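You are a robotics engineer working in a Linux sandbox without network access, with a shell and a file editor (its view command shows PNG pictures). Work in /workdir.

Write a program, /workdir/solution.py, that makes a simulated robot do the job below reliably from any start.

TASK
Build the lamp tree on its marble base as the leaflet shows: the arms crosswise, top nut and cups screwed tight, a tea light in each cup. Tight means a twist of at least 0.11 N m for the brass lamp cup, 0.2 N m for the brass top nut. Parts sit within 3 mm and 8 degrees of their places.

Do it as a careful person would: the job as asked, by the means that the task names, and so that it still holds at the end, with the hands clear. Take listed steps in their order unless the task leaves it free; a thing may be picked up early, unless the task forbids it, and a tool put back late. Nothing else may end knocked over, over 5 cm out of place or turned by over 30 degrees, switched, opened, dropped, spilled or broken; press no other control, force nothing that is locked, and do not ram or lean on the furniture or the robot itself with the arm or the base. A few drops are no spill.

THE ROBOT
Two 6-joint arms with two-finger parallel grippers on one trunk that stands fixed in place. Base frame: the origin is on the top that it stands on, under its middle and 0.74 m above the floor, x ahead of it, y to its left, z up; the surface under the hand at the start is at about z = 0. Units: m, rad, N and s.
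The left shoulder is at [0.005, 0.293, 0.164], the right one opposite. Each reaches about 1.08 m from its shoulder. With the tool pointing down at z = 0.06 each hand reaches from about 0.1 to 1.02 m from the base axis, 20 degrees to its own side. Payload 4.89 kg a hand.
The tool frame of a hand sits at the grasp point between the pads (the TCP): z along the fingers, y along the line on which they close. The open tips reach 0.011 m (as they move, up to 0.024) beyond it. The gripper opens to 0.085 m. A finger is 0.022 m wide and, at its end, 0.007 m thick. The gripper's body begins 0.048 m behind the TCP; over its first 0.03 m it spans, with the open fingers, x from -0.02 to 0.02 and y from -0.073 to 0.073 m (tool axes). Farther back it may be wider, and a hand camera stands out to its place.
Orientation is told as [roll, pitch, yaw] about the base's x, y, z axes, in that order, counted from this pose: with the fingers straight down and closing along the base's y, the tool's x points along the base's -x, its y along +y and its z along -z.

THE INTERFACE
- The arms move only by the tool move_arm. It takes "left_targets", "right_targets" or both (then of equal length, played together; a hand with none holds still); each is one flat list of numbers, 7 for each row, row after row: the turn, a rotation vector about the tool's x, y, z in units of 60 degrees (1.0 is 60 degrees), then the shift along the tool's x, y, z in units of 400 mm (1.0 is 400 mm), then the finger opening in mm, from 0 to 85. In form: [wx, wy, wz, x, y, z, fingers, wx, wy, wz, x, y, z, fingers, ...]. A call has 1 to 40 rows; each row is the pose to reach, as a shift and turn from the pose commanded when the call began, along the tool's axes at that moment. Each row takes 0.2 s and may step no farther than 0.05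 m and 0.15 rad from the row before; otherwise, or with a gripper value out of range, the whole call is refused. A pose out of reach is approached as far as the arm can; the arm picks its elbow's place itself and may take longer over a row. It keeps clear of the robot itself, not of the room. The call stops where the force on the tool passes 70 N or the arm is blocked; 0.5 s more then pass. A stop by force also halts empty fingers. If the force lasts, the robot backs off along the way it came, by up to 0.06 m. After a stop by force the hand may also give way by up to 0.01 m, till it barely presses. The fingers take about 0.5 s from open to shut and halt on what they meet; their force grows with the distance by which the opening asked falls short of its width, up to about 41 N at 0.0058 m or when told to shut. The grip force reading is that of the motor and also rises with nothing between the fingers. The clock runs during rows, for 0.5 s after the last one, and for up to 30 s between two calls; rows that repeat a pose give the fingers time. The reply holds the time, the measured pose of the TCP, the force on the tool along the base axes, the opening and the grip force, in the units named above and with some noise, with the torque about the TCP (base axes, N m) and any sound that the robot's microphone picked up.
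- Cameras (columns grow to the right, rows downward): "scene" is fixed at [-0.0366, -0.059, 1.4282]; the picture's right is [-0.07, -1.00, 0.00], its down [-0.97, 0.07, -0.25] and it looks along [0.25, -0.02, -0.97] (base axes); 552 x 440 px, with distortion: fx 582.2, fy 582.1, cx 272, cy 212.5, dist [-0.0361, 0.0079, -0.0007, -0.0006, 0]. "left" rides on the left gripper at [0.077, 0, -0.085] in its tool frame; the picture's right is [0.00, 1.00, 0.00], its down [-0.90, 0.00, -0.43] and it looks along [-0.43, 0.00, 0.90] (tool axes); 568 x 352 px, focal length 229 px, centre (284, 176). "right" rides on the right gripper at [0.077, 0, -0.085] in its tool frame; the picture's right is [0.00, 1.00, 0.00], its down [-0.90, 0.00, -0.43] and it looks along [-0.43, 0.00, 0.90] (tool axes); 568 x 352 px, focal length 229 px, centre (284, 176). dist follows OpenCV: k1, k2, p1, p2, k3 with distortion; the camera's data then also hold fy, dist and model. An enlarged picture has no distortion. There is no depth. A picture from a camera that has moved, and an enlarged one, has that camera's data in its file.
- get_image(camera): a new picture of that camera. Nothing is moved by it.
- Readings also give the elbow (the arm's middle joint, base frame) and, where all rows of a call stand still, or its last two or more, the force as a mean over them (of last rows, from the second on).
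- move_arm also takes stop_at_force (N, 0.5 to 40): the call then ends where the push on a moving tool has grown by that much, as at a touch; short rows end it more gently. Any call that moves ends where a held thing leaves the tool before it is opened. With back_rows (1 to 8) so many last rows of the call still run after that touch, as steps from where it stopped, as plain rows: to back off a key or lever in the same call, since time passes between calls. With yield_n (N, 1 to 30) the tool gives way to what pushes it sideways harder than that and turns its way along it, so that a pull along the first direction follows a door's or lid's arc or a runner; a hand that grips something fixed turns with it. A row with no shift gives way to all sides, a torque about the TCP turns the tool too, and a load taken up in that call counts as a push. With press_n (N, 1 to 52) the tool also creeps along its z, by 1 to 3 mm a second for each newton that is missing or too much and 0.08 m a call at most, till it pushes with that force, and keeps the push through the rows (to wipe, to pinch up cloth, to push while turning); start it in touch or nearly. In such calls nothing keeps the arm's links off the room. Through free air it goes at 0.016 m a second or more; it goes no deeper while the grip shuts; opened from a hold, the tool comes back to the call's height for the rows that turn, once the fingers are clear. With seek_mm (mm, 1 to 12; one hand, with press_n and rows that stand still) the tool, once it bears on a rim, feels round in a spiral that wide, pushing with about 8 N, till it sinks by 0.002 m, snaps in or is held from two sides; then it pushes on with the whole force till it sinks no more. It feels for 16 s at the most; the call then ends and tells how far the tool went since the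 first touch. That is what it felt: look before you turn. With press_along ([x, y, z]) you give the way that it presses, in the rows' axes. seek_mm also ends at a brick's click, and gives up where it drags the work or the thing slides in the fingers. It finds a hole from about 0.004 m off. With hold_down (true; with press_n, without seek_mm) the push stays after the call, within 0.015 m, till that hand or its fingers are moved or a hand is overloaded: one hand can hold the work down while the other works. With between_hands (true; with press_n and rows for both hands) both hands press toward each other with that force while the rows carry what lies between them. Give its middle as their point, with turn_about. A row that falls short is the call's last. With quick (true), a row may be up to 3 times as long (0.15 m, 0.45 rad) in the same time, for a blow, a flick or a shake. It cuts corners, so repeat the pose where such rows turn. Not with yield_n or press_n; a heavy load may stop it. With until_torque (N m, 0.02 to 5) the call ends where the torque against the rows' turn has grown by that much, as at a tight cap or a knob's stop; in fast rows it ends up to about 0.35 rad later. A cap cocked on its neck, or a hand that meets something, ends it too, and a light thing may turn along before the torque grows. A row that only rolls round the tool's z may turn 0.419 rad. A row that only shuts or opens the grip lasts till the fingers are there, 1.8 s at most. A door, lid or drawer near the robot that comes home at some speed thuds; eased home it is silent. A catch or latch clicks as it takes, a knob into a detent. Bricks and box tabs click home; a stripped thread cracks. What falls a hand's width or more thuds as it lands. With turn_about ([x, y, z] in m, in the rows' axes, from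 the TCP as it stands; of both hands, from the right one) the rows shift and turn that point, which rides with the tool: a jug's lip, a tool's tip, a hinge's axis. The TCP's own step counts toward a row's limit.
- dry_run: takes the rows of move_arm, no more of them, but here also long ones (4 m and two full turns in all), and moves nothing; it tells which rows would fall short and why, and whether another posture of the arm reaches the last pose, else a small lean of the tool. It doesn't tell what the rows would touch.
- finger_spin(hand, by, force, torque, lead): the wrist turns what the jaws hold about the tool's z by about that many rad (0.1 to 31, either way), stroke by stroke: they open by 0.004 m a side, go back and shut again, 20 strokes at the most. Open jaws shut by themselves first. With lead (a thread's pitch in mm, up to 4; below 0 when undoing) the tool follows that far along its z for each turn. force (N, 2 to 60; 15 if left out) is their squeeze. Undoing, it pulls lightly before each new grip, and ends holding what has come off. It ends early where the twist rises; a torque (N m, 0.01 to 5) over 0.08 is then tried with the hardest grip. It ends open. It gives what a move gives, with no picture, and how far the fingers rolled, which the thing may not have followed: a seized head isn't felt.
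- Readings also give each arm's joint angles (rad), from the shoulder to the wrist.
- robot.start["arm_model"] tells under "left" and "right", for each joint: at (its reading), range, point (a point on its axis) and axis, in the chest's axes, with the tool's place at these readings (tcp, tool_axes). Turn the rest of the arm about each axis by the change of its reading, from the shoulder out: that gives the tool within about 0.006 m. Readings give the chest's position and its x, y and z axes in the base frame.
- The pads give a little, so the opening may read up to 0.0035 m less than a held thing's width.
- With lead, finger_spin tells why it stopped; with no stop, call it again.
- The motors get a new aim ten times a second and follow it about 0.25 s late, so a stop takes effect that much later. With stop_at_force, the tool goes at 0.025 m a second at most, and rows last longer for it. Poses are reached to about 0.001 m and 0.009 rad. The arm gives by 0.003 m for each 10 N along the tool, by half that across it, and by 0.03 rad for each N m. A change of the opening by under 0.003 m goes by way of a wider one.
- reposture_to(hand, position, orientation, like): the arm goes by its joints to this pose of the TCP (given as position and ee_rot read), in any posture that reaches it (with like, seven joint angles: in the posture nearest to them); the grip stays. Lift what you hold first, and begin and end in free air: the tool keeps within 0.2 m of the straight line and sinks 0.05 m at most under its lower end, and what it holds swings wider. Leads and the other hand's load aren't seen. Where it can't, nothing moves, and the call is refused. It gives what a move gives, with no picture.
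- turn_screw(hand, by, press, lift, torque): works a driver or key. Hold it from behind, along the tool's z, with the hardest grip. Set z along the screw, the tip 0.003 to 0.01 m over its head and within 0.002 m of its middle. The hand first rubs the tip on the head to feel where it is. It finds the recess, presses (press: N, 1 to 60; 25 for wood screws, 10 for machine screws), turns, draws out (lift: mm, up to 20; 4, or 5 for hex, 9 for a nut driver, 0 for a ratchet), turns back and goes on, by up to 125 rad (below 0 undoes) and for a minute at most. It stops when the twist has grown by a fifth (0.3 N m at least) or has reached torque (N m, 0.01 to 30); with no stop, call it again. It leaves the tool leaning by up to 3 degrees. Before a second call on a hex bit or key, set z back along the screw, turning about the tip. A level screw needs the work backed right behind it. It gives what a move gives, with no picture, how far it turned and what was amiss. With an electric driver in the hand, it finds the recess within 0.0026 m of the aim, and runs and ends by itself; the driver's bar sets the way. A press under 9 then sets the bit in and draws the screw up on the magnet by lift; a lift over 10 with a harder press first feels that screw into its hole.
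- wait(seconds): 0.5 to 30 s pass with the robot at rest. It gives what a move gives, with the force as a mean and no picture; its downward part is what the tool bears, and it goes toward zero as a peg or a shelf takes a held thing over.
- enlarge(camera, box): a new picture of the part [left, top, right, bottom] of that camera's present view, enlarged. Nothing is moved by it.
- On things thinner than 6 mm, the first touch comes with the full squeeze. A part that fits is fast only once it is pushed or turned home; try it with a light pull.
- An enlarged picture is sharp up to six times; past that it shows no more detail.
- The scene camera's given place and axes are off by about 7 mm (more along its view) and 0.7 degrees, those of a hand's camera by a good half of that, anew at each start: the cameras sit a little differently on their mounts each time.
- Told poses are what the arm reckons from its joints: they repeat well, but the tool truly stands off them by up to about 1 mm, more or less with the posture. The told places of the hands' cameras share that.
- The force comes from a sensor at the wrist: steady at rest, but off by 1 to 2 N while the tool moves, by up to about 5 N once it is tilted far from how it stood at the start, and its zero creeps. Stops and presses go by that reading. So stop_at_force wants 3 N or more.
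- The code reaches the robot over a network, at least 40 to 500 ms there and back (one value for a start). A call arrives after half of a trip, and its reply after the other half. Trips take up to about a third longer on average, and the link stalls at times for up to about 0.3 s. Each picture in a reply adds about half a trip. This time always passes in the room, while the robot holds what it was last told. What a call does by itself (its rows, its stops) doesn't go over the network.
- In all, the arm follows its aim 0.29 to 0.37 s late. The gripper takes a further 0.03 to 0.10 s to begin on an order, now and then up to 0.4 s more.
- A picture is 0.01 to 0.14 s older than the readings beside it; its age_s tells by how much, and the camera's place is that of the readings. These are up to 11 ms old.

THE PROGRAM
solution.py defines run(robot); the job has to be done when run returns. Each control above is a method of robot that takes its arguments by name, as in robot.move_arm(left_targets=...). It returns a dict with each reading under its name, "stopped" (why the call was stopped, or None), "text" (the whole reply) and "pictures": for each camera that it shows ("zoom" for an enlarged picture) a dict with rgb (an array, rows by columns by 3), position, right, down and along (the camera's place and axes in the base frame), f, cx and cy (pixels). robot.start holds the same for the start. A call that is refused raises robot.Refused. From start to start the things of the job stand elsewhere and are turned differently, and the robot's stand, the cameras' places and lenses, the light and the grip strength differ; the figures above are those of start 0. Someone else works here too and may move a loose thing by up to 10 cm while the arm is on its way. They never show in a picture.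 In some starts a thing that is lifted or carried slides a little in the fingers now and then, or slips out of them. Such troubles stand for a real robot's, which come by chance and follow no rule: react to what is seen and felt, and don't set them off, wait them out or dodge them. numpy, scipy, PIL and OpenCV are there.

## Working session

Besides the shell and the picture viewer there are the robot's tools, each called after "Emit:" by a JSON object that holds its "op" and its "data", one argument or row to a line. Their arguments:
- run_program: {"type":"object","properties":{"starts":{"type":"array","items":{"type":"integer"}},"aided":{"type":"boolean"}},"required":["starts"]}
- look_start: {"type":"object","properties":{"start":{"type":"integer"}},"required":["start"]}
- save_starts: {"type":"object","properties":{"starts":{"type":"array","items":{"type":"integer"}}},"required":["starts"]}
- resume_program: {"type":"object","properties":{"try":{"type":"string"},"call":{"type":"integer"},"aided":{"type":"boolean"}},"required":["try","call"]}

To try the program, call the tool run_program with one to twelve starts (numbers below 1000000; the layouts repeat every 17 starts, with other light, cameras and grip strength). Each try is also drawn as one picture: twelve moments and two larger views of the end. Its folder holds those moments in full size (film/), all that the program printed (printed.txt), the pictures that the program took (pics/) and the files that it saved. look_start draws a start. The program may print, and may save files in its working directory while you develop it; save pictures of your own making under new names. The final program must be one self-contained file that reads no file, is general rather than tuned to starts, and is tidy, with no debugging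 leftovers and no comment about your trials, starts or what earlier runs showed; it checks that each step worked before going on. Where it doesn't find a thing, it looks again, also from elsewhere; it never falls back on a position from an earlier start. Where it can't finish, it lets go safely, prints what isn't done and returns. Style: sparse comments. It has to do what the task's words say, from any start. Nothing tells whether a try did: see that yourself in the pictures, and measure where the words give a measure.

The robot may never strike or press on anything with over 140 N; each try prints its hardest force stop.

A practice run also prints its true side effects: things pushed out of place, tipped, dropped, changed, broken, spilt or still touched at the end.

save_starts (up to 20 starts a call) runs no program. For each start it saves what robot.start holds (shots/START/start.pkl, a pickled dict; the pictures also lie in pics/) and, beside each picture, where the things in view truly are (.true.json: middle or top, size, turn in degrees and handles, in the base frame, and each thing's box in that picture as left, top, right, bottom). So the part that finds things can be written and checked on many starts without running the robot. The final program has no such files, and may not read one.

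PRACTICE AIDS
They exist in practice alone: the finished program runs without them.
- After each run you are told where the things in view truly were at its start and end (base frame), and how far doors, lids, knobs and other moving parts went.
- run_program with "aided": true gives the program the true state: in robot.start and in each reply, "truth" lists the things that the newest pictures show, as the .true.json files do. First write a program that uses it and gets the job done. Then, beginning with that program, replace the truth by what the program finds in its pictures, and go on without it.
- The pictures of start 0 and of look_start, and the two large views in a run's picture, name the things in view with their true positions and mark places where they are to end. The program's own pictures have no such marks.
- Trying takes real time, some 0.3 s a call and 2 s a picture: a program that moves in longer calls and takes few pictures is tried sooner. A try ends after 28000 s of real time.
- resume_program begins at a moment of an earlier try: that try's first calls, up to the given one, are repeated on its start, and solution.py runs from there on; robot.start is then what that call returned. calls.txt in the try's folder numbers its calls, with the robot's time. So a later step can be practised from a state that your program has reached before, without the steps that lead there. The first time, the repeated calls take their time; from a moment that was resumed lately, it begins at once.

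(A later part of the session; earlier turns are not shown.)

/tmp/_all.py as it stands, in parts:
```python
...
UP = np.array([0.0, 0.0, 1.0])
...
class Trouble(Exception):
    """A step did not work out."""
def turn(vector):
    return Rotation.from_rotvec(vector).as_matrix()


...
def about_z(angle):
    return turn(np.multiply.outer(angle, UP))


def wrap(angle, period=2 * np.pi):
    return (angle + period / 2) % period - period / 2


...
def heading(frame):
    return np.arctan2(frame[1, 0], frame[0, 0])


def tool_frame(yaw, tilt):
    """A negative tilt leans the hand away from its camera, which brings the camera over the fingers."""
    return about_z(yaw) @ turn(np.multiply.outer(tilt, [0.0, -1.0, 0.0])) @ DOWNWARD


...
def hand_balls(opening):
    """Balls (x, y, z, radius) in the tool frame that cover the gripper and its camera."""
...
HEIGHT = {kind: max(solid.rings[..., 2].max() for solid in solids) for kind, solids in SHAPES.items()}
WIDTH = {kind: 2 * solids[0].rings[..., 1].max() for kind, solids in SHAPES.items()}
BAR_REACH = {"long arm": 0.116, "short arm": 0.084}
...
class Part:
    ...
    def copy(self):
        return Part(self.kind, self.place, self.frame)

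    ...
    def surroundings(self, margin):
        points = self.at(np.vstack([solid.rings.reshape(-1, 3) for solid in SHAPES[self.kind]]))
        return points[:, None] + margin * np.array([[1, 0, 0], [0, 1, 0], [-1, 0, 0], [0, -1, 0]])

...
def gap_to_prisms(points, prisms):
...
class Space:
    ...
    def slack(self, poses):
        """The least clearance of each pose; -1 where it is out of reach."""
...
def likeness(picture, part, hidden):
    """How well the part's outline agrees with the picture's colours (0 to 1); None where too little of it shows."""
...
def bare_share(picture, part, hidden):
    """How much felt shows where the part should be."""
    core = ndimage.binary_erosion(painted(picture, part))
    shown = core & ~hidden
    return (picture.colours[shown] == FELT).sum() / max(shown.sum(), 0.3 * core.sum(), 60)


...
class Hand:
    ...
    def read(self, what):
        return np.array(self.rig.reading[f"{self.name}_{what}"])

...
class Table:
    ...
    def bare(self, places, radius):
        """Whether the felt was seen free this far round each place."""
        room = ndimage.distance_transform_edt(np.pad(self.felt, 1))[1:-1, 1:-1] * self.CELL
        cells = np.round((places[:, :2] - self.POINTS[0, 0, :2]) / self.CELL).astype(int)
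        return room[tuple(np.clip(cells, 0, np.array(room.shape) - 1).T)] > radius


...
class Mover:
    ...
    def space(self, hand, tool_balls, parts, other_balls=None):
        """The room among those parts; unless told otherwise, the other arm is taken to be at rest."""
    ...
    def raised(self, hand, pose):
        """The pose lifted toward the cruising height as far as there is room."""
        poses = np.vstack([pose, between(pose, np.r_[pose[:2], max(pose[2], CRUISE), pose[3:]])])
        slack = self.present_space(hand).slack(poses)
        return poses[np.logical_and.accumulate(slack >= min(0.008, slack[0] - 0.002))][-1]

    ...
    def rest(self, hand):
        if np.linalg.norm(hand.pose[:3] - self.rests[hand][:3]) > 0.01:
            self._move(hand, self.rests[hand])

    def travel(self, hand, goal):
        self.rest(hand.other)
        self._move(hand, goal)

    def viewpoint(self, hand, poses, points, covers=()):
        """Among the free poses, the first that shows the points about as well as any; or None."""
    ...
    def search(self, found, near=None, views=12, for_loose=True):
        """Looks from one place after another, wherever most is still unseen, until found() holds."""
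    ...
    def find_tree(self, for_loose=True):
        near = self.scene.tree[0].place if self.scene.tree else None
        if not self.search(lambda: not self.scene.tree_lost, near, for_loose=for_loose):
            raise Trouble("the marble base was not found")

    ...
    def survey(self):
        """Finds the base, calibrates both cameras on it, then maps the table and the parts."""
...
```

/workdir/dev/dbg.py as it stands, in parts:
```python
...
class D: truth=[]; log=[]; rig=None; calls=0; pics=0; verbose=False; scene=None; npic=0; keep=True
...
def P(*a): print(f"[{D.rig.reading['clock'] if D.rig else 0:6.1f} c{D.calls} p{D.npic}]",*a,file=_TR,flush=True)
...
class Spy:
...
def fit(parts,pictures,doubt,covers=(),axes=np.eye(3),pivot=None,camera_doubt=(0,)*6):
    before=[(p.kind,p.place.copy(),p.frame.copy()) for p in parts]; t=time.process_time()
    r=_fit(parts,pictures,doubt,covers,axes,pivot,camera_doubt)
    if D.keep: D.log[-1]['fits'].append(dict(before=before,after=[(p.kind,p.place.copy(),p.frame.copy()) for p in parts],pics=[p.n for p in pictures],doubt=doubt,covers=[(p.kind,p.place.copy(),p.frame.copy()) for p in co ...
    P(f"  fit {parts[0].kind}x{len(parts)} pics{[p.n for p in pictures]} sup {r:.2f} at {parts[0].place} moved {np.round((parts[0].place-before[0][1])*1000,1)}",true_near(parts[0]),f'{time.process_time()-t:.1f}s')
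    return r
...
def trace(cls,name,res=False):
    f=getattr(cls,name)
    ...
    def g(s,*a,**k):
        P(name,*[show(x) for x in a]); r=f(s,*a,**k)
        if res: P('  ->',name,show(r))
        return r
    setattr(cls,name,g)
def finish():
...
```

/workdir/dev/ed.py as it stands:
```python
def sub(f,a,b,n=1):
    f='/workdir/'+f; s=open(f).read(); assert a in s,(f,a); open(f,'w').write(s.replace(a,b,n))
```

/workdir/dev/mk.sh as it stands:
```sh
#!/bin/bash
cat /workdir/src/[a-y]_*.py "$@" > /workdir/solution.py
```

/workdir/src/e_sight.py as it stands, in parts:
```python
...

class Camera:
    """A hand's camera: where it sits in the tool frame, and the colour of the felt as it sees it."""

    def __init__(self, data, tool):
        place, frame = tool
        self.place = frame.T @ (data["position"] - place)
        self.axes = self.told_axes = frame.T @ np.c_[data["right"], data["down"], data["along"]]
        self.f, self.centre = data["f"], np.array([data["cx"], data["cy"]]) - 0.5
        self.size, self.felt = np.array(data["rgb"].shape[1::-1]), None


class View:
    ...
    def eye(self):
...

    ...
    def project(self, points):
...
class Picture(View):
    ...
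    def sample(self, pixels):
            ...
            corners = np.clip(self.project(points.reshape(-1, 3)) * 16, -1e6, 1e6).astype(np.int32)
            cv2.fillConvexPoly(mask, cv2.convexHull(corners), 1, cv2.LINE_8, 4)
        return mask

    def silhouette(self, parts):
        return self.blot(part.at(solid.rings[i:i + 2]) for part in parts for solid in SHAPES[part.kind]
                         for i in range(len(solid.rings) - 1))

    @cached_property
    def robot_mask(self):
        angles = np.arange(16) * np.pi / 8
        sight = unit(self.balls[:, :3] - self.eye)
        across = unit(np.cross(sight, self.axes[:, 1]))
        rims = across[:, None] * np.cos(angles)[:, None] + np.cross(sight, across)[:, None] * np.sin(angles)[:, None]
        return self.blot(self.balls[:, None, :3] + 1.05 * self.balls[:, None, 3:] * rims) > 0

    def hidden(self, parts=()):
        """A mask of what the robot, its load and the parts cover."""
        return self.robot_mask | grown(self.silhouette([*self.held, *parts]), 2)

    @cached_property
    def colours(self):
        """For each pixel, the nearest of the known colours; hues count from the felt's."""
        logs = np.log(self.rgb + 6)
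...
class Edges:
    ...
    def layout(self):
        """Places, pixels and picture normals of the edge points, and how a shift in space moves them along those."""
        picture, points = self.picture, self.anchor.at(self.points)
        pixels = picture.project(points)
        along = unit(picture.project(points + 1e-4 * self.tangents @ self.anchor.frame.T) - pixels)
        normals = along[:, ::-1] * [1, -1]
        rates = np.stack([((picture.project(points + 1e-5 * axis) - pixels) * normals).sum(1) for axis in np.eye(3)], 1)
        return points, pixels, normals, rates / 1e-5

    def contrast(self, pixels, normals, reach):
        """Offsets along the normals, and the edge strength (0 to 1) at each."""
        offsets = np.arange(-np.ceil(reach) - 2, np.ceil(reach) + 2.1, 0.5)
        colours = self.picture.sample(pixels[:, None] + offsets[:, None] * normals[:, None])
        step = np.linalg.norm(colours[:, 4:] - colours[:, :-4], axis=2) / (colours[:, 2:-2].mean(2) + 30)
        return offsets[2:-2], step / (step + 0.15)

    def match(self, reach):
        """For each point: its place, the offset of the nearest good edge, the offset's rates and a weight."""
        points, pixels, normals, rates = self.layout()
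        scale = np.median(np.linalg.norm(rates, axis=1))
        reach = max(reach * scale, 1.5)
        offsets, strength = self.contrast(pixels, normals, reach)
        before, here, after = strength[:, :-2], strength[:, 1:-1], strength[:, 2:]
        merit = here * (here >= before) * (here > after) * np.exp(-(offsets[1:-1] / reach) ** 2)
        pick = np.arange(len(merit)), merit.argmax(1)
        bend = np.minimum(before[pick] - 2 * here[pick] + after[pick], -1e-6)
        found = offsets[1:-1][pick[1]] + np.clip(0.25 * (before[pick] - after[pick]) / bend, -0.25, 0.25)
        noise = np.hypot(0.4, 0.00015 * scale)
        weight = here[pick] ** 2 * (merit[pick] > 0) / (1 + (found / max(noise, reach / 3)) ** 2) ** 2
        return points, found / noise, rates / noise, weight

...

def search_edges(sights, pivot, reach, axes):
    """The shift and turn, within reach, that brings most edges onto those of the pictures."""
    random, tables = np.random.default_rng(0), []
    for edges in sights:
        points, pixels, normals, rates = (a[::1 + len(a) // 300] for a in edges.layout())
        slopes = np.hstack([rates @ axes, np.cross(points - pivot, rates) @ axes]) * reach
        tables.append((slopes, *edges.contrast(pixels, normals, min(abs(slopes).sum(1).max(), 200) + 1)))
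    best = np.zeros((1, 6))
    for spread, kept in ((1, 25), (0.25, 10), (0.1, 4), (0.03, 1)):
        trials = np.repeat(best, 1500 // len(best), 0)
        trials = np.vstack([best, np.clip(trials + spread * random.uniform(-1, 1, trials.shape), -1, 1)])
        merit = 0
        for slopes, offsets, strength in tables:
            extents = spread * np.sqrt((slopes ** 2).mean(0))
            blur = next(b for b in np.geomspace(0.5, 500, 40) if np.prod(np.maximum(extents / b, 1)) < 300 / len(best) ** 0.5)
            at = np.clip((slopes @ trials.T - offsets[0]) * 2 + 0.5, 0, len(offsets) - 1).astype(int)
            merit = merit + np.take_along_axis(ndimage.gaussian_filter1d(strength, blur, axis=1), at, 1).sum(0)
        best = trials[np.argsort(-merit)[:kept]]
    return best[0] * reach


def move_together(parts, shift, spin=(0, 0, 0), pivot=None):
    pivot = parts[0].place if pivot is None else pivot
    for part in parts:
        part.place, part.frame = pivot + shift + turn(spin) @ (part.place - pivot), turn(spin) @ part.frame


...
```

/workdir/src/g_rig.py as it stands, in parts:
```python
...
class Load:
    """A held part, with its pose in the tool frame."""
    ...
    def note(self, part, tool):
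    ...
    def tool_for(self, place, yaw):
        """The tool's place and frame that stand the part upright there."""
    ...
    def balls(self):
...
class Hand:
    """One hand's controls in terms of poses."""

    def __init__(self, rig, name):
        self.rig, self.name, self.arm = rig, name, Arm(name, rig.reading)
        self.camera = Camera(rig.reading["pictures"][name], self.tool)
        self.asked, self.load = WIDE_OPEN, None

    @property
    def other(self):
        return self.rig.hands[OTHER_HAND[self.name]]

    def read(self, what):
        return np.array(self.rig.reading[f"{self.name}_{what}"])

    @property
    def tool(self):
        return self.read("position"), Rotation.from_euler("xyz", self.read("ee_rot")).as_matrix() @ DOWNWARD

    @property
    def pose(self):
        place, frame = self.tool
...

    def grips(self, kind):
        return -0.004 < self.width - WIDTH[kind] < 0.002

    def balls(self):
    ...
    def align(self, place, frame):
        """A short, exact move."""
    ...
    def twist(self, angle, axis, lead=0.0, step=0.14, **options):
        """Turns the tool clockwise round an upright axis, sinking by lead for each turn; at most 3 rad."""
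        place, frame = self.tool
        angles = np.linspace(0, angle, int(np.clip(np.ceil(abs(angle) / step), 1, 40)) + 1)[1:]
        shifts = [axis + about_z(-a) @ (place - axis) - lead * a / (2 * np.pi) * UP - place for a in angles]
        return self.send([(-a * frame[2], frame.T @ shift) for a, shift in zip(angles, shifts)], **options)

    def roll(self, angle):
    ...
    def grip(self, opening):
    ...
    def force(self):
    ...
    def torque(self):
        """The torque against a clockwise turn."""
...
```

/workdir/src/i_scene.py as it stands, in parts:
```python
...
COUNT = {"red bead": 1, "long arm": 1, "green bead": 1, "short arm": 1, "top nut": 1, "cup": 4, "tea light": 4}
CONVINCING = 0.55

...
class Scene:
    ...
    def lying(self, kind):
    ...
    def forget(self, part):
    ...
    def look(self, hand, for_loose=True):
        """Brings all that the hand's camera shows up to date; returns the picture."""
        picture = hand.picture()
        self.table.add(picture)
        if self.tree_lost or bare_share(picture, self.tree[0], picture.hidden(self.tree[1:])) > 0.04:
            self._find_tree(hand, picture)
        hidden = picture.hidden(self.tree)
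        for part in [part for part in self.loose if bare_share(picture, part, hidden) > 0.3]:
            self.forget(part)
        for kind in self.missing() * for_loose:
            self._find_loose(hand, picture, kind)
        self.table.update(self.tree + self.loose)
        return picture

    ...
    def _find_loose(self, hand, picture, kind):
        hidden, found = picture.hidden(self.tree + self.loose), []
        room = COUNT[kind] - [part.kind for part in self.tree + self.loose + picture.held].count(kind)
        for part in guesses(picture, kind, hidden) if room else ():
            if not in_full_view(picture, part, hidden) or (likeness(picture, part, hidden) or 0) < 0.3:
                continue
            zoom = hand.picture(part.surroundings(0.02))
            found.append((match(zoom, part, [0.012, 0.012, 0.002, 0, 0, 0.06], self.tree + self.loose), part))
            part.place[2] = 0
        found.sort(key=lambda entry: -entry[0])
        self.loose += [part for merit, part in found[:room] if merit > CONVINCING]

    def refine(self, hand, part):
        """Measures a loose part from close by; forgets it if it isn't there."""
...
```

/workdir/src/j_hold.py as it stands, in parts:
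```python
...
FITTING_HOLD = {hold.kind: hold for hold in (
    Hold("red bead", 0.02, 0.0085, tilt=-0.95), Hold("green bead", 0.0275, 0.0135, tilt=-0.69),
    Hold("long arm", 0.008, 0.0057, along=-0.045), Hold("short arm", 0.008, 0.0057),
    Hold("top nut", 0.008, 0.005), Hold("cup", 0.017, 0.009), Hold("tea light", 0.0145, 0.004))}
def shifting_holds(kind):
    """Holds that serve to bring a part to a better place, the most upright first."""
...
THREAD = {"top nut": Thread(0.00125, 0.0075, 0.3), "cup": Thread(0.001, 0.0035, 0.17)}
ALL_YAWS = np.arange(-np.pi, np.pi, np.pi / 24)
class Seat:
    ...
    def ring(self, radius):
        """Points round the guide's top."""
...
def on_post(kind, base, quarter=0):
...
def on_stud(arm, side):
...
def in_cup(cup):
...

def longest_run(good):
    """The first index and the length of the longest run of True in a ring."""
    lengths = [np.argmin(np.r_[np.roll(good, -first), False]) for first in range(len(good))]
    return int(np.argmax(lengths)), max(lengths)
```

```bash
cd /workdir; python3 - <<'EOF'
exec(open('dev/ed.py').read())
s=open('src/e_sight.py').read()
a=s.index('def search_edges'); b=s.index('def move_together')
s=s[:a]+'''def search_edges(sights, pivot, reach, axes):
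    """The shift and turn, within reach, that brings most edges onto those of the pictures."""
    random, tables = np.random.default_rng(0), []
    for edges in sights:
        points, pixels, normals, rates = (a[::1 + len(a) // 250] for a in edges.layout())
        slopes = np.concatenate([rates @ axes, np.cross((points - pivot)[:, None], rates) @ axes], 2) * reach
        extents = np.sqrt((np.einsum("ni,nij->nj", normals, slopes) ** 2).mean(0))
        direction = np.round(np.arctan2(normals[:, 1], normals[:, 0]) * 8 / np.pi).astype(int) % 8
        tables.append((edges.picture, pixels, direction, slopes, extents))
    best = np.zeros((1, 6))
    for spread, kept in ((1, 25), (0.25, 10), (0.1, 4), (0.03, 1)):
        trials = np.repeat(best, 1500 // len(best), 0)
        trials = np.vstack([best, np.clip(trials + spread * random.uniform(-1, 1, trials.shape), -1, 1)])
        merit = 0
        for picture, pixels, direction, slopes, extents in tables:
            blur = next(b for b in np.geomspace(0.5, 500, 40) if np.prod(np.maximum(spread * extents / b, 1)) < 300 / len(best) ** 0.5)
            strength = np.stack([cv2.GaussianBlur(layer, (0, 0), blur / 2) for layer in picture.edge_maps])
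            at = np.clip(pixels[..., None] + slopes @ trials.T + 0.5, 0, picture.size[:, None] - 1).astype(int)
            merit = merit + strength[direction[:, None], at[:, 1], at[:, 0]].sum(0)
        best = trials[np.argsort(-merit)[:kept]]
    return best[0] * reach


'''+s[b:]
open('src/e_sight.py','w').write(s)
sub('src/e_sight.py','''    def hidden(self, parts=()):''','''    @cached_property
    def edge_maps(self):
        """The edge strength across each of eight directions."""
        down, right = np.gradient(self.rgb, axis=(0, 1)) / (self.rgb.mean(2, keepdims=True) + 30)
        angles = np.arange(8, dtype=np.float32) * np.pi / 8
        return [edge_strength(2 * np.linalg.norm(right * np.cos(a) + down * np.sin(a), axis=2)) for a in angles]

    def hidden(self, parts=()):''')
sub('src/e_sight.py','''class Camera:''','''def edge_strength(step):
    return step / (step + 0.15)


class Camera:''')
sub('src/e_sight.py','''        """Places, pixels and picture normals of the edge points, and how a shift in space moves them along those."""''','''        """Places, pixels and picture normals of the edge points, and how a shift in space moves the pixels."""''')
sub('src/e_sight.py','''        normals = along[:, ::-1] * [1, -1]
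        rates = np.stack([((picture.project(points + 1e-5 * axis) - pixels) * normals).sum(1) for axis in np.eye(3)], 1)
        return points, pixels, normals, rates / 1e-5

    def contrast(self, pixels, normals, reach):
        """Offsets along the normals, and the edge strength (0 to 1) at each."""
        offsets = np.arange(-np.ceil(reach) - 2, np.ceil(reach) + 2.1, 0.5)
        colours = self.picture.sample(pixels[:, None] + offsets[:, None] * normals[:, None])
        step = np.linalg.norm(colours[:, 4:] - colours[:, :-4], axis=2) / (colours[:, 2:-2].mean(2) + 30)
        return offsets[2:-2], step / (step + 0.15)
''','''        rates = np.stack([picture.project(points + 1e-5 * axis) - pixels for axis in np.eye(3)], 2) / 1e-5
        return points, pixels, along[:, ::-1] * [1, -1], rates

    def contrast(self, pixels, normals, reach):
        """Offsets along the normals, and the edge strength at each."""
        offsets = np.arange(-np.ceil(reach) - 2, np.ceil(reach) + 2.1, 0.5)
        colours = self.picture.sample(pixels[:, None] + offsets[:, None] * normals[:, None])
        step = np.linalg.norm(colours[:, 4:] - colours[:, :-4], axis=2) / (colours[:, 2:-2].mean(2) + 30)
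        return offsets[2:-2], edge_strength(step)
''')
sub('src/e_sight.py','''        points, pixels, normals, rates = self.layout()
        scale''','''        points, pixels, normals, rates = self.layout()
        rates = np.einsum("ni,nij->nj", normals, rates)
        scale''')
EOF
time python3 dev/t11.py 013_start0 013_start4 013_start12
```

```text
('cup', np.False_) 0.45>0.19 0.44>0.20 0.45>0.22 0.44>0.19 0.43>0.21 0.56>0.23 0.55>0.22 0.49>0.26 0.47>0.25 0.45>0.24
('cup', np.True_) 0.84>0.89(3>1) 0.77>0.88(6>1) 0.88>0.87(1>1) 0.87>0.85(1>0) 0.85>0.88(2>3) 0.87>0.88(0>2) 0.88>0.88(1>1) 0.87>0.89(3>2) 0.90>0.91(2>2) 0.77>0.90(5>2) 0.88>0.88(1>1) 0.88>0.88(2>2)
('green bead', np.True_) 0.62>0.73(2>0) 0.52>0.77(2>1) 0.72>0.83(1>1) 0.67>0.84(4>2) 0.64>0.70(5>3) 0.64>0.76(3>2)
('long arm', np.True_) 0.99>0.81(2>1) 0.99>0.79(6>3) 0.99>0.91(4>2)
('red bead', np.False_) 0.55>0.28 0.56>0.29 0.49>0.25 0.47>0.26
('red bead', np.True_) 0.81>0.86(4>1) 0.89>0.87(2>2) 0.90>0.84(1>0)
('short arm', np.True_) 0.99>0.87(2>1) 0.97>0.90(0>1) 0.99>0.77(4>2)
('tea light', np.False_) 0.36>0.04 0.41>0.04 0.36>0.03 0.35>0.04 0.52>0.12 0.34>0.05 0.36>0.04 0.31>0.09 0.54>0.18 0.38>0.03 0.35>0.03 0.37>0.03 0.62>0.23 0.47>0.10 0.30>0.04 0.25>0.04 0.29>0.04
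('tea light', np.True_) 1.00>0.70(1>1) 0.93>0.70(3>2) 0.96>0.70(3>3) 0.97>0.70(1>1) 0.82>0.75(2>4) 0.87>0.76(2>3) 0.87>0.76(4>4) 0.89>0.72(4>4) 0.94>0.73(4>2) 0.96>0.70(1>1) 0.95>0.71(2>2) 0.95>0.70(1>2)
('top nut', np.False_) 0.80>0.44 0.82>0.33 0.83>0.31 0.93>0.40 0.78>0.46 0.81>0.37 0.79>0.32 0.79>0.31 0.94>0.28 0.89>0.41 0.94>0.36 0.58>0.43 0.74>0.36 0.78>0.41 0.80>0.35 0.96>0.35 0.96>0.29 0.92>0.29 0.80>0.38 0.72>0.40 0.67>0.39
('top nut', np.True_) 0.66>0.83(7>1) 0.62>0.85(8>1) 0.57>0.70(12>2) 0.73>0.86(4>1) 0.65>0.84(7>1) 0.68>0.87(11>3) 0.66>0.88(7>2) 0.74>0.86(4>1) 0.70>0.89(6>2) 0.75>0.90(3>0)
base [0.02 0.02 0.01 0.01 0.   0.   0.   0.  ]
red bead [0. 0. 0. 0. 0. 0. 0. 0.]
long arm [0.03 0.01 0.01 0.01 0.   0.   0.   0.  ]
tea light [0.13 0.12 0.11 0.11 0.11 0.1  0.07 0.06]
green bead [0.36 0.33 0.25 0.25 0.23 0.21 0.21 0.19]
short arm [0.04 0.03 0.01 0.01 0.   0.   0.   0.  ]
cup [0.28 0.16 0.14 0.1  0.09 0.08 0.07 0.05]
top nut [0.15 0.12 0.1  0.09 0.07 0.04 0.04 0.03]
real	0m16.418s
user	0m15.609s
sys	0m1.003s
```

```bash
cd /workdir; python3 - <<'EOF'
exec(open('dev/ed.py').read())
sub('src/i_scene.py','CONVINCING = 0.55','CONVINCING = 0.57')
sub('src/i_scene.py','bare_share(picture, part, hidden) > 0.3]','bare_share(picture, part, hidden) > 0.45]')
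sub('src/i_scene.py','(likeness(picture, part, hidden) or 0) < 0.3:','(likeness(picture, part, hidden) or 0) < 0.4:')
s=open('src/j_hold.py').read(); s=s[:s.index('\n\ndef longest_run')]; open('src/j_hold.py','w').write(s)
sub('src/g_rig.py','''    def grips(self, kind):''','''    @property
    def rolled(self):
        """The wrist's roll, counted clockwise."""
        return self.read("joint angles")[6] * self.arm.flip[1]

    def grips(self, kind):''')
sub('src/g_rig.py',' for each turn; at most 3 rad."""',' for each turn."""')
EOF
cat > src/l_handle.py <<'EOF'


# ---------------------------------------------------------------- picking up and putting down

HOVER, PICK_PLAY, RELEASE_PLAY = 0.06, 0.016, 0.009
TIGHT, ROOMY = 0.003, 0.012
SIDE_GIVE = 0.00015  # metres for each newton
Approach = namedtuple("Approach", "room yaw swing")


class Handler(Mover):
    def room_above(self, hand, hold, place, yaws, play, parts, rise=HOVER):
        """For each yaw, the least clearance on the way straight down to the place."""
        heights = np.linspace(0, rise, int(rise / 0.035) + 2)
        poses = np.vstack([hold.poses(place + height * UP, yaws) for height in heights])
        return self.space(hand, hand_balls(WIDTH[hold.kind] + play), parts).slack(poses).reshape(len(heights), -1).min(0)

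    @staticmethod
    def best_yaw(hand, yaws, rooms, swing=0.0):
        best = np.argmax(np.minimum(rooms, ROOMY) + 0.02 * np.minimum(rooms, 0.03) - 0.0003 * abs(wrap(yaws - hand.pose[3])))
        return Approach(min(rooms[best], ROOMY), yaws[best], swing)

    def pick_approach(self, hand, part, hold):
        yaws = heading(part.frame) + np.array([0, np.pi]) if part.kind in BAR_REACH else ALL_YAWS
        others = [other for other in self.scene.tree + self.scene.loose if other is not part]
        return self.best_yaw(hand, yaws, self.room_above(hand, hold, part.place, yaws, PICK_PLAY, others))

    def pick(self, hand, part, hold):
        """Returns False if the part turns out not to lie where it can be taken so."""
        scene, yaw = self.scene, self.pick_approach(hand, part, hold).yaw
        hand.grip(WIDTH[part.kind] + PICK_PLAY)
        self.travel(hand, self.raised(hand, hold.pose(part.place + HOVER * UP, yaw)))
        scene.look(hand)
        for _ in range(3):
            approach = self.pick_approach(hand, part, hold)
            if part not in scene.loose or scene.tree_lost or approach.room < TIGHT:
                return False
            expected = part.place
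            self.travel(hand, hold.pose(expected + HOVER * UP, approach.yaw))
            if scene.refine(hand, part) and np.linalg.norm(part.place - expected) < 0.004:
                break
        else:
            return False
        yaw = approach.yaw + (wrap(heading(part.frame) - approach.yaw, np.pi) if part.kind in BAR_REACH else 0)
        place, frame = hold.pose(part.place, yaw)[:3], tool_frame(yaw, hold.tilt)
        hand.align(np.r_[place[:2], hand.pose[2]], frame)
        if hand.shift(place - hand.tool[0], step=0.004, stop_at_force=5):
            scene.forget(part)
            raise Trouble(f"the fingers met something beside the {part.kind}")
        hand.align(place, frame)
        hand.grip(0.0)
        scene.forget(part)
        if not hand.grips(part.kind):
            raise Trouble(f"the fingers missed the {part.kind}")
        hand.load = Load(Part(part.kind, part.place, about_z(yaw)), hold, hand.tool)
        hand.shift(HOVER * UP)
        return True

    def inspect(self, hand):
        """Measures how the load sits in the fingers; returns whether that is still as it was taken."""
        load = hand.load
        part, frame = load.part(hand.tool), hand.tool[1]
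        touch = part.at(load.hold.touch)
        zoom = hand.picture(Part(part.kind, part.place, part.frame).surroundings(0.008))
        zoom.held = []
        trials = []
        for shift, tilt in ((0.0015, 0.02), (0.005, 0.1), (0.012, 0.3)):
            trial = part.copy()
            trials.append((fit([trial], [zoom], [shift, 0.0004, shift, 0.004, tilt, 0.004], axes=frame, pivot=touch), trial))
        merit, part = max(trials, key=lambda trial: trial[0] - 10 * np.linalg.norm(trial[1].place - part.place))
        load.note(part, hand.tool)
        return True

    def lower(self, hand, height, depth):
        """Lets the load down until it rests at that height, giving way to what guides it over the given depth."""
        unloaded, jams = hand.force(), 0
        while jams < 5:
            gap = hand.load.part(hand.tool).place[2] - height
            if 0.012 < gap < depth - 0.016:
                way, step = min(gap - 0.006, 0.05), 0.004
            else:
                way, step = min(gap + 0.003, 0.022), 0.001
            stopped = hand.shift(-way * UP, step=step, stop_at_force=4 + 1.5 * jams)
            push = hand.force() - unloaded
            gap = hand.load.part(hand.tool).place[2] - height
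            if gap < 0.0018 and push[2] > 1.5:
                hand.shift(SIDE_GIVE * np.r_[push[:2], push[2] - 2])
                return
            if gap < -0.004:
                raise Trouble(f"the {hand.load.kind} found nothing to rest on")
            jams += bool(stopped)
            if stopped or np.linalg.norm(push[:2]) > 1:
                hand.shift(SIDE_GIVE * np.r_[push[:2], 2 * max(push[2], 0)])
        raise Trouble(f"the {hand.load.kind} jammed on its way down")

    def let_go(self, hand, kind, rise):
        hand.load = None
        hand.grip(WIDTH[kind] + RELEASE_PLAY)
        hand.shift(rise * UP)

    def free_spot(self, hand, hold, takers):
        """A place and yaw at which the hand can stand a part so that one of the takers can pick it up for fitting."""
        table, parts = self.scene.table, self.scene.tree + self.scene.loose
        prisms = np.array(table.prisms + [prism for part in parts for prism in part.prisms()])
        prisms[:, 6] = 0
        places = table.POINTS[24::5, ::5].reshape(-1, 3)
        places = places[table.bare(places, 0.035)]
        gaps = gap_to_prisms(places, prisms)
        cost = np.linalg.norm(places[:, :2] - hand.pose[:2], axis=1) - 4 * np.minimum(gaps, 0.07) + 2 * np.maximum(0.3 - places[:, 0], 0)
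        outline = about_z(ALL_YAWS) @ Part(hold.kind, np.zeros(3)).balls()[:, :3].T * [[1], [1], [0]]
        for place in places[np.argsort(cost)][:240:3]:
            points = (place + outline.transpose(0, 2, 1)).reshape(-1, 3)
            free = table.bare(points, 0.024) & (gap_to_prisms(points, prisms) > 0.035)
            rooms = np.where(free.reshape(len(ALL_YAWS), -1).all(1), 1.0, -1.0)
            if rooms.max() > 0:
                rooms = np.minimum(rooms, self.room_above(hand, hold, place, ALL_YAWS, RELEASE_PLAY, parts))
            if rooms.max() > 0.01 and takers:
                again = np.max([self.room_above(taker, FITTING_HOLD[hold.kind], place, ALL_YAWS, PICK_PLAY, parts) for taker in takers], 0)
                either_way = np.maximum(again, np.roll(again, len(again) // 2))
                rooms = np.minimum(rooms, either_way if hold.kind in BAR_REACH else again.max())
            if rooms.max() > 0.01:
                return place, self.best_yaw(hand, ALL_YAWS, rooms).yaw
        return None

    def set_down(self, hand, takers=()):
        load, checked = hand.load, None
        for _ in range(4):
            spot = self.free_spot(hand, load.hold, takers) or self.free_spot(hand, load.hold, ())
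            if spot is None:
                raise Trouble(f"there is no free place for the {load.kind}")
            if checked is not None and np.linalg.norm(spot[0] - checked) < 0.06:
                break
            self.travel(hand, self.raised(hand, load.hold.pose(spot[0] + HOVER * UP, spot[1])))
            self.scene.look(hand)
            checked = spot[0]
        place, yaw = spot
        self.travel(hand, load.hold.pose(place + HOVER * UP, yaw))
        self.inspect(hand)
        hand.align(*load.tool_for(place + 0.01 * UP, yaw))
        self.lower(hand, 0.0, 0.0)
        self.scene.loose.append(Part(load.kind, place, about_z(yaw)))
        self.let_go(hand, load.kind, HOVER)

    def bring_nearer(self, kind, takers):
        """Moves a part that lies badly to where one of the takers can pick it up for fitting."""
        for least in (0.008, TIGHT):
            for hold, part, hand in product(shifting_holds(kind), self.scene.lying(kind), self.hands):
                if self.pick_approach(hand, part, hold).room > least and self.free_spot(hand, hold, takers):
                    if self.pick(hand, part, hold):
                        self.set_down(hand, takers)
                    return
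        raise Trouble(f"no hand can get at the {kind}")
EOF
cat > src/m_build.py <<'EOF'


# ---------------------------------------------------------------- the job

class Builder(Handler):
    def seat_approach(self, hand, seat, tree=None):
        """The best yaw for fitting a part; for a thread also how far the hand can swing round it."""
        beneath = seat.place - 0.004 * UP
        parts = [part for part in (tree or self.scene.tree) + self.scene.loose
                 if part.kind == "base" or gap_to_prisms(beneath, np.array(part.prisms())) > 0]
        rooms = self.room_above(hand, FITTING_HOLD[seat.kind], seat.place, seat.yaws, RELEASE_PLAY, parts, seat.depth + 0.04)
        for steps in (18, 15, 12, 10, 8, 6, 4, 2) if seat.kind in THREAD else (0,):
            swing = 2 * steps * (ALL_YAWS[1] - ALL_YAWS[0])
            approach = self.best_yaw(hand, seat.yaws, ndimage.minimum_filter1d(rooms, 2 * steps + 1, mode="wrap"), swing)
            if approach.room > 0.007:
                break
        return approach

    def fetch(self, seat):
        """Picks up a part for the seat with a hand that can fit it there; returns that hand."""
        scene, hold = self.scene, FITTING_HOLD[seat.kind]
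        for _ in range(8):
            self.find_tree()
            if not self.search(lambda: scene.lying(seat.kind), scene.last_seen.get(seat.kind)):
                raise Trouble(f"no {seat.kind} was found")
            fits = {hand: self.seat_approach(hand, seat) for hand in self.hands}
            takers = [hand for hand in self.hands if fits[hand].room > TIGHT]
            if not takers:
                raise Trouble(f"no hand can reach the place of the {seat.kind}")
            options = [(self.pick_approach(hand, part, hold).room, hand, part) for hand in takers for part in scene.lying(seat.kind)]
            room, hand, part = max(options, key=lambda option: (
                option[0] > TIGHT, option[0] + fits[option[1]].room + 0.001 * fits[option[1]].swing
                - 0.003 * np.linalg.norm(option[1].pose[:3] - option[2].place)))
            if room <= TIGHT:
                self.bring_nearer(seat.kind, takers)
            elif self.pick(hand, part, hold):
                return hand
        raise Trouble(f"the {seat.kind} could not be picked up")

    def side_view(self, hand, seat, yaw, side):
        """A pose beside the one for fitting, from which the camera sees the guide's top past the load."""
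        offsets = sorted(product((0.02, 0.04, 0, -0.02), side * np.array([0.04, 0.025, 0.055, 0]), (0.03, 0.06, 0.1)),
                         key=lambda offset: abs(abs(offset[1]) - 0.04) + offset[2])
        poses = np.array([FITTING_HOLD[seat.kind].pose(seat.entry + about_z(yaw) @ offset, yaw) for offset in offsets])
        covers = [part for part in self.scene.tree if part is not seat.guide]
        pose = self.viewpoint(hand, poses, seat.ring(0.024 if seat.guide.kind == "cup" else 0.012), covers)
        if pose is None:
            raise Trouble(f"the place of the {seat.kind} can't be seen")
        return pose

    def aim(self, hand, seat):
        """Measures the seat's guide from two sides; returns the approach, or None if this hand can't get there."""
        scene = self.scene
        for _ in range(5):
            self.find_tree()
            approach, expected = self.seat_approach(hand, seat), seat.place
            if approach.room <= TIGHT:
                return None
            self.travel(hand, self.raised(hand, self.side_view(hand, seat, approach.yaw, -1)))
            picture = scene.look(hand)
            if scene.tree_lost or np.linalg.norm(seat.place - expected) > 0.005:
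                continue
            fit(scene.tree, [picture], [0.007, 0.007, 0, 0, 0, 0.04])
            zooms = []
            for side in (-1, 1):
                self.travel(hand, self.side_view(hand, seat, approach.yaw, side))
                zooms.append(hand.picture(seat.ring(0.034)))
            guide, level = seat.guide, seat.guide.place[2]
            doubt = [0.004, 0.004, 0.001, 0, 0, 0.03 if guide.kind in BAR_REACH else 0.003]
            support = fit([guide], zooms, doubt, [part for part in scene.tree if part is not guide], pivot=seat.entry)
            guide.place[2] = level
            if support > 0.45:
                return approach._replace(yaw=seat.yaws[np.argmin(abs(wrap(seat.yaws - approach.yaw)))])
            scene.tree_lost = True
        raise Trouble(f"the place of the {seat.kind} was not found")

    def put(self, hand, seat):
        """Brings the load onto its seat and keeps hold of it; returns the approach, or None if it must be taken anew."""
        approach = self.aim(hand, seat)
        if approach is None:
            return None
        self.travel(hand, hand.load.hold.pose(seat.entry + 0.028 * UP, approach.yaw))
        if not self.inspect(hand):
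            return None
        hand.align(*hand.load.tool_for(seat.entry + 0.004 * UP, approach.yaw))
        standing_out = THREAD[seat.kind].length if seat.kind in THREAD else 0
        self.lower(hand, seat.height + standing_out, seat.depth - standing_out)
        return approach

    def screw(self, hand, seat, approach):
        thread, hold, width = THREAD[seat.kind], FITTING_HOLD[seat.kind], WIDTH[seat.kind]
        axis, hand.load = hand.load.part(hand.tool).place, None
        end, turned = hand.rolled + approach.swing / 2, 0.0
        unloaded = hand.torque()

        def take_anew():
            hand.grip(width + RELEASE_PLAY)
            hand.roll(end - approach.swing - hand.rolled)
            axis[2] = max(seat.height + thread.length - thread.pitch * turned / (2 * np.pi), seat.height)
            yaw = approach.yaw + approach.swing / 2
            hand.align(hold.pose(axis, yaw)[:3], tool_frame(yaw, 0.0))
            free, unloaded = hand.force(), hand.torque()
            hand.grip(width - 0.0022)
            push = (hand.force() - free) * [1, 1, 0]
            if np.linalg.norm(push) > 0.7:
                axis[:] += SIDE_GIVE * push
                hand.shift(SIDE_GIVE * push)
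            return unloaded

        while turned < 2 * np.pi * (thread.length / thread.pitch + 3):
            before = hand.rolled
            stopped = hand.twist(end - before, axis, thread.pitch, until_torque=0.06)
            turned += hand.rolled - before
            hand.torque()
            if stopped:
                break
            unloaded = take_anew()
        else:
            raise Trouble(f"the {seat.kind} turns without getting tight")
        unloaded = take_anew()
        hand.grip(0.0)
        for _ in range(30):
            hand.twist(0.01, axis, thread.pitch)
            if hand.torque() - unloaded > thread.torque:
                return
        raise Trouble(f"the {seat.kind} did not get tight")

    def seated(self, hand, seat, yaw):
        """The part as the camera shows it on its seat, or None."""
        part = Part(seat.kind, seat.place, about_z(yaw))
        zoom = hand.picture(part.surroundings(0.012))
        support = fit([part], [zoom], [0.001, 0.001, 0.005, 0, 0, 0.04 * (seat.kind in BAR_REACH)], self.scene.tree)
        part.place[2] = seat.height
        return part

    def install(self, seat):
        hand = self.fetch(seat)
        approach = self.put(hand, seat)
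        if seat.kind in THREAD:
            self.screw(hand, seat, approach)
        yaw = hand.pose[3]
        self.let_go(hand, seat.kind, max(seat.depth, HEIGHT[seat.kind]) + 0.03)
        seat.part = self.seated(hand, seat, yaw)
        self.scene.tree.append(seat.part)
        return seat.part

    def best_quarter(self):
        """Which way the long arm should point so that the hands get at both arms and all four studs."""
        base, merits = self.scene.tree[0], []
        for quarter in (0, 1):
            tree, approaches = list(self.scene.tree), []
            for kind, way in (("long arm", quarter), ("green bead", 0), ("short arm", 1 - quarter), ("top nut", 0)):
                seat = on_post(kind, base, way)
                approaches.append([self.seat_approach(hand, seat, tree) for hand in self.hands])
                tree.append(Part(kind, seat.place, about_z(seat.yaws[0])))
            for arm, side in product((tree[-4], tree[-2]), (-1, 1)):
                approaches.append([self.seat_approach(hand, on_stud(arm, side), tree) for hand in self.hands])
            rooms = [max(min(approach.room, 0.006) for approach in pair) for pair in approaches]
            swings = [max(approach.swing for approach in pair) for pair in approaches[4:]]
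            merits.append((min(rooms), min(swings), sum(swings)))
        return int(merits[1] > merits[0])

    def build(self):
        self.survey()
        base = self.scene.tree[0]
        self.install(on_post("red bead", base))
        quarter = self.best_quarter()
        long_arm = self.install(on_post("long arm", base, quarter))
        self.install(on_post("green bead", base))
        short_arm = self.install(on_post("short arm", base, 1 - quarter))
        self.install(on_post("top nut", base))
        cups = [self.install(on_stud(arm, side)) for arm, side in product((long_arm, short_arm), (-1, 1))]
        for cup in cups:
            self.install(in_cup(cup))
        for hand in self.hands:
            self.rest(hand)
EOF
cat > dev/r2.py <<'EOF'
for n in ('calibrate','search','travel'): trace(Mover,n)
for n in ('pick','inspect','free_spot','set_down','bring_nearer'): trace(Handler,n,True)
for n in ('install','aim','screw','best_quarter'): trace(Builder,n,True)
def loud(cls,name):
    f=getattr(cls,name)
    def g(s,hand,*a,**k):
        P('>>',name); D.verbose=hand.name
        try: return f(s,hand,*a,**k)
        finally: D.verbose=False
    setattr(cls,name,g)
loud(Handler,'lower'); loud(Builder,'screw')
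def run(robot):
    m=Builder(Spy(robot))
    try: m.build(); print('done')
    except Exception: P(traceback.format_exc()); print(traceback.format_exc()[-600:])
    finish()
EOF
dev/mk.sh dev/dbg.py dev/r2.py; cd /tmp; python3 -c "
import sys; sys.path.insert(0,'/workdir'); import solution"
```

```text
(no output)
```

Emit:
{"op": "run_program", "data": {
  "starts": [0,1,2],
  "aided": true
}}

```text
start 0: the program ran to its end; ended at 174 s after 132 calls; force stops 0; side effects: none; picture: runs/014_start0/film.png
truly, at the start (base frame, m): marble lamp base middle [0.24, 0.041, 0.084], turned 9.0 degrees; red bead middle [0.455, -0.113, 0.02], turned -78.0 degrees; long lamp arm middle [0.466, 0.266, 0.012], turned -96.0 degrees; tea light middle [0.325, -0.443, 0.009], turned -79.0 degrees; tea light middle [0.291, -0.11, 0.009], turned -174.0 degrees; green bead middle [0.407, 0.076, 0.028], turned 136.0 degrees; short lamp arm middle [0.33, 0.224, 0.012], turned 8.0 degrees; tea light middle [0.531, -0.337, 0.009], turned 42.0 degrees; tea light middle [0.413, -0.194, 0.009], turned 24.0 degrees; brass lamp cup middle [0.408, -0.399, 0.012], turned 79.0 degrees; brass lamp cup middle [0.273, -0.2, 0.012], turned 55.0 degrees; brass lamp cup middle [0.297, -0.286, 0.012], turned 93.0 degrees; brass lamp cup middle [0.404, -0.026, 0.012], turned 145.0 degrees; brass top nut middle [0.493, 0.067, 0.023], turned -28.0 degrees; lamp tree leaflet middle [0.635, 0.0, 0.133], turned -90.0 degrees
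truly, at the end (base frame, m): marble lamp base middle [0.24, 0.041, 0.084], turned 9.0 degrees; red bead middle [0.24, 0.041, 0.052], turned -78.0 degrees; long lamp arm middle [0.466, 0.266, 0.012], turned -96.0 degrees; tea light middle [0.291, -0.11, 0.009], turned -174.0 degrees; green bead middle [0.407, 0.076, 0.028], turned 136.0 degrees; short lamp arm middle [0.33, 0.224, 0.012], turned 8.0 degrees; tea light middle [0.531, -0.337, 0.009], turned 42.0 degrees; tea light middle [0.413, -0.194, 0.009], turned 24.0 degrees; brass lamp cup middle [0.408, -0.399, 0.012], turned 79.0 degrees; brass lamp cup middle [0.273, -0.2, 0.012], turned 55.0 degrees; brass lamp cup middle [0.297, -0.286, 0.012], turned 93.0 degrees; brass lamp cup middle [0.404, -0.026, 0.012], turned 145.0 degrees; brass top nut middle [0.493, 0.067, 0.023], turned -28.0 degrees; lamp tree leaflet middle [0.635, 0.0, 0.133], turned -90.0 degrees
ecent call last):
  File "solution.py", line 1734, in run
    try: m.build(); print('done')
         ~~~~~~~^^
  File "solution.py", line 1642, in build
    long_arm = self.install(on_post("long arm", base, quarter))
  File "solution.py", line 1714, in g
    P(name,*[show(x) for x in a]); r=f(s,*a,**k)
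                                     ~^^^^^^^^^^
  File "solution.py", line 1611, in install
    hand = self.fetch(seat)
  File "solution.py", line 1503, in fetch
    raise Trouble(f"no hand can reach the place of the {seat.kind}")
<run_path>.Trouble: no hand can reach the place of the long arm

start 1: the program ran to its end; ended at 194 s after 130 calls; force stops 0; side effects: lamp bead low is still touched; picture: runs/014_start1/film.png
truly, at the start (base frame, m): marble lamp base middle [0.301, -0.02, 0.084], turned -96.0 degrees; red bead middle [0.139, 0.029, 0.02], turned -112.0 degrees; long lamp arm middle [0.453, 0.25, 0.012], turned -76.0 degrees; tea light middle [0.232, -0.402, 0.009], turned 67.0 degrees; tea light middle [0.445, -0.087, 0.009], turned -162.0 degrees; green bead middle [0.351, 0.141, 0.028], turned -21.0 degrees; short lamp arm middle [0.266, 0.233, 0.012], turned -110.0 degrees; tea light middle [0.457, -0.187, 0.009], turned 4.0 degrees; tea light middle [0.255, -0.308, 0.009], turned 85.0 degrees; brass lamp cup middle [0.337, -0.152, 0.012], turned -27.0 degrees; brass lamp cup middle [0.35, -0.228, 0.012], turned 75.0 degrees; brass lamp cup middle [0.099, -0.145, 0.012], turned -132.0 degrees; brass lamp cup middle [0.18, -0.188, 0.012], turned -25.0 degrees; brass top nut middle [0.228, 0.092, 0.023], turned 157.0 degrees; lamp tree leaflet middle [0.626, -0.002, 0.133], turned -89.0 degrees
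truly, at the end (base frame, m): marble lamp base middle [0.301, -0.02, 0.084], turned -96.0 degrees; red bead middle [0.301, -0.021, 0.052], turned -113.0 degrees; long lamp arm middle [0.453, 0.25, 0.012], turned -76.0 degrees; tea light middle [0.445, -0.087, 0.009], turned -162.0 degrees; green bead middle [0.351, 0.141, 0.028], turned -21.0 degrees; short lamp arm middle [0.266, 0.233, 0.012], turned -110.0 degrees; tea light middle [0.457, -0.187, 0.009], turned 4.0 degrees; tea light middle [0.255, -0.308, 0.009], turned 85.0 degrees; brass lamp cup middle [0.337, -0.152, 0.012], turned -27.0 degrees; brass lamp cup middle [0.35, -0.228, 0.012], turned 75.0 degrees; brass lamp cup middle [0.099, -0.145, 0.012], turned -132.0 degrees; brass lamp cup middle [0.18, -0.188, 0.012], turned -25.0 degrees; brass top nut middle [0.228, 0.092, 0.023], turned 157.0 degrees; lamp tree leaflet middle [0.626, -0.002, 0.133], turned -89.0 degrees
(s,*a,**k)
                                     ~^^^^^^^^^^
  File "solution.py", line 1612, in install
    approach = self.put(hand, seat)
  File "solution.py", line 1561, in put
    self.lower(hand, seat.height + standing_out, seat.depth - standing_out)
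    ~~~~~~~~~~^^^^^^^^^^^^^^^^^^^^^^^^^^^^^^^^^^^^^^^^^^^^^^^^^^^^^^^^^^^^^
  File "solution.py", line 1728, in g
    try: return f(s,hand,*a,**k)
                ~^^^^^^^^^^^^^^^
  File "solution.py", line 1416, in lower
    raise Trouble(f"the {hand.load.kind} jammed on its way down")
<run_path>.Trouble: the red bead jammed on its way down

start 2: the program ran to its end; ended at 181 s after 123 calls; force stops 0; side effects: none; picture: runs/014_start2/film.png
truly, at the start (base frame, m): marble lamp base middle [0.325, 0.099, 0.084], turned 84.0 degrees; red bead middle [0.226, 0.249, 0.02], turned -152.0 degrees; long lamp arm middle [0.484, 0.169, 0.012], turned 80.0 degrees; tea light middle [0.411, -0.132, 0.009], turned 49.0 degrees; tea light middle [0.206, -0.375, 0.009], turned -154.0 degrees; green bead middle [0.161, 0.115, 0.028], turned 15.0 degrees; short lamp arm middle [0.406, 0.379, 0.012], turned 6.0 degrees; tea light middle [0.463, -0.353, 0.009], turned 35.0 degrees; tea light middle [0.355, -0.012, 0.009], turned -17.0 degrees; brass lamp cup middle [0.251, -0.287, 0.012], turned -111.0 degrees; brass lamp cup middle [0.263, -0.033, 0.012], turned 146.0 degrees; brass lamp cup middle [0.314, -0.146, 0.012], turned 90.0 degrees; brass lamp cup middle [0.42, -0.215, 0.012], turned -95.0 degrees; brass top nut middle [0.306, 0.223, 0.023], turned 140.0 degrees; lamp tree leaflet middle [0.634, 0.001, 0.133], turned -90.0 degrees; painted pine box middle [0.423, 0.5, 0.013], turned -88.0 degrees
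truly, at the end (base frame, m): marble lamp base middle [0.325, 0.099, 0.084], turned 84.0 degrees; red bead middle [0.324, 0.099, 0.052], turned -152.0 degrees; long lamp arm middle [0.484, 0.169, 0.012], turned 80.0 degrees; tea light middle [0.411, -0.132, 0.009], turned 49.0 degrees; tea light middle [0.206, -0.375, 0.009], turned -154.0 degrees; green bead middle [0.161, 0.115, 0.028], turned 15.0 degrees; short lamp arm middle [0.406, 0.379, 0.012], turned 6.0 degrees; tea light middle [0.463, -0.353, 0.009], turned 35.0 degrees; tea light middle [0.355, -0.012, 0.009], turned -17.0 degrees; brass lamp cup middle [0.251, -0.287, 0.012], turned -111.0 degrees; brass lamp cup middle [0.263, -0.033, 0.012], turned 146.0 degrees; brass lamp cup middle [0.314, -0.146, 0.012], turned 90.0 degrees; brass lamp cup middle [0.42, -0.215, 0.012], turned -95.0 degrees; brass top nut middle [0.306, 0.223, 0.023], turned 140.0 degrees; lamp tree leaflet middle [0.634, 0.001, 0.133], turned -90.0 degrees; red pot middle [0.323, 0.455, 0.009], turned -90.0 degrees
ecent call last):
  File "solution.py", line 1734, in run
    try: m.build(); print('done')
         ~~~~~~~^^
  File "solution.py", line 1642, in build
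    long_arm = self.install(on_post("long arm", base, quarter))
  File "solution.py", line 1714, in g
    P(name,*[show(x) for x in a]); r=f(s,*a,**k)
                                     ~^^^^^^^^^^
  File "solution.py", line 1611, in install
    hand = self.fetch(seat)
  File "solution.py", line 1503, in fetch
    raise Trouble(f"no hand can reach the place of the {seat.kind}")
<run_path>.Trouble: no hand can reach the place of the long arm
```

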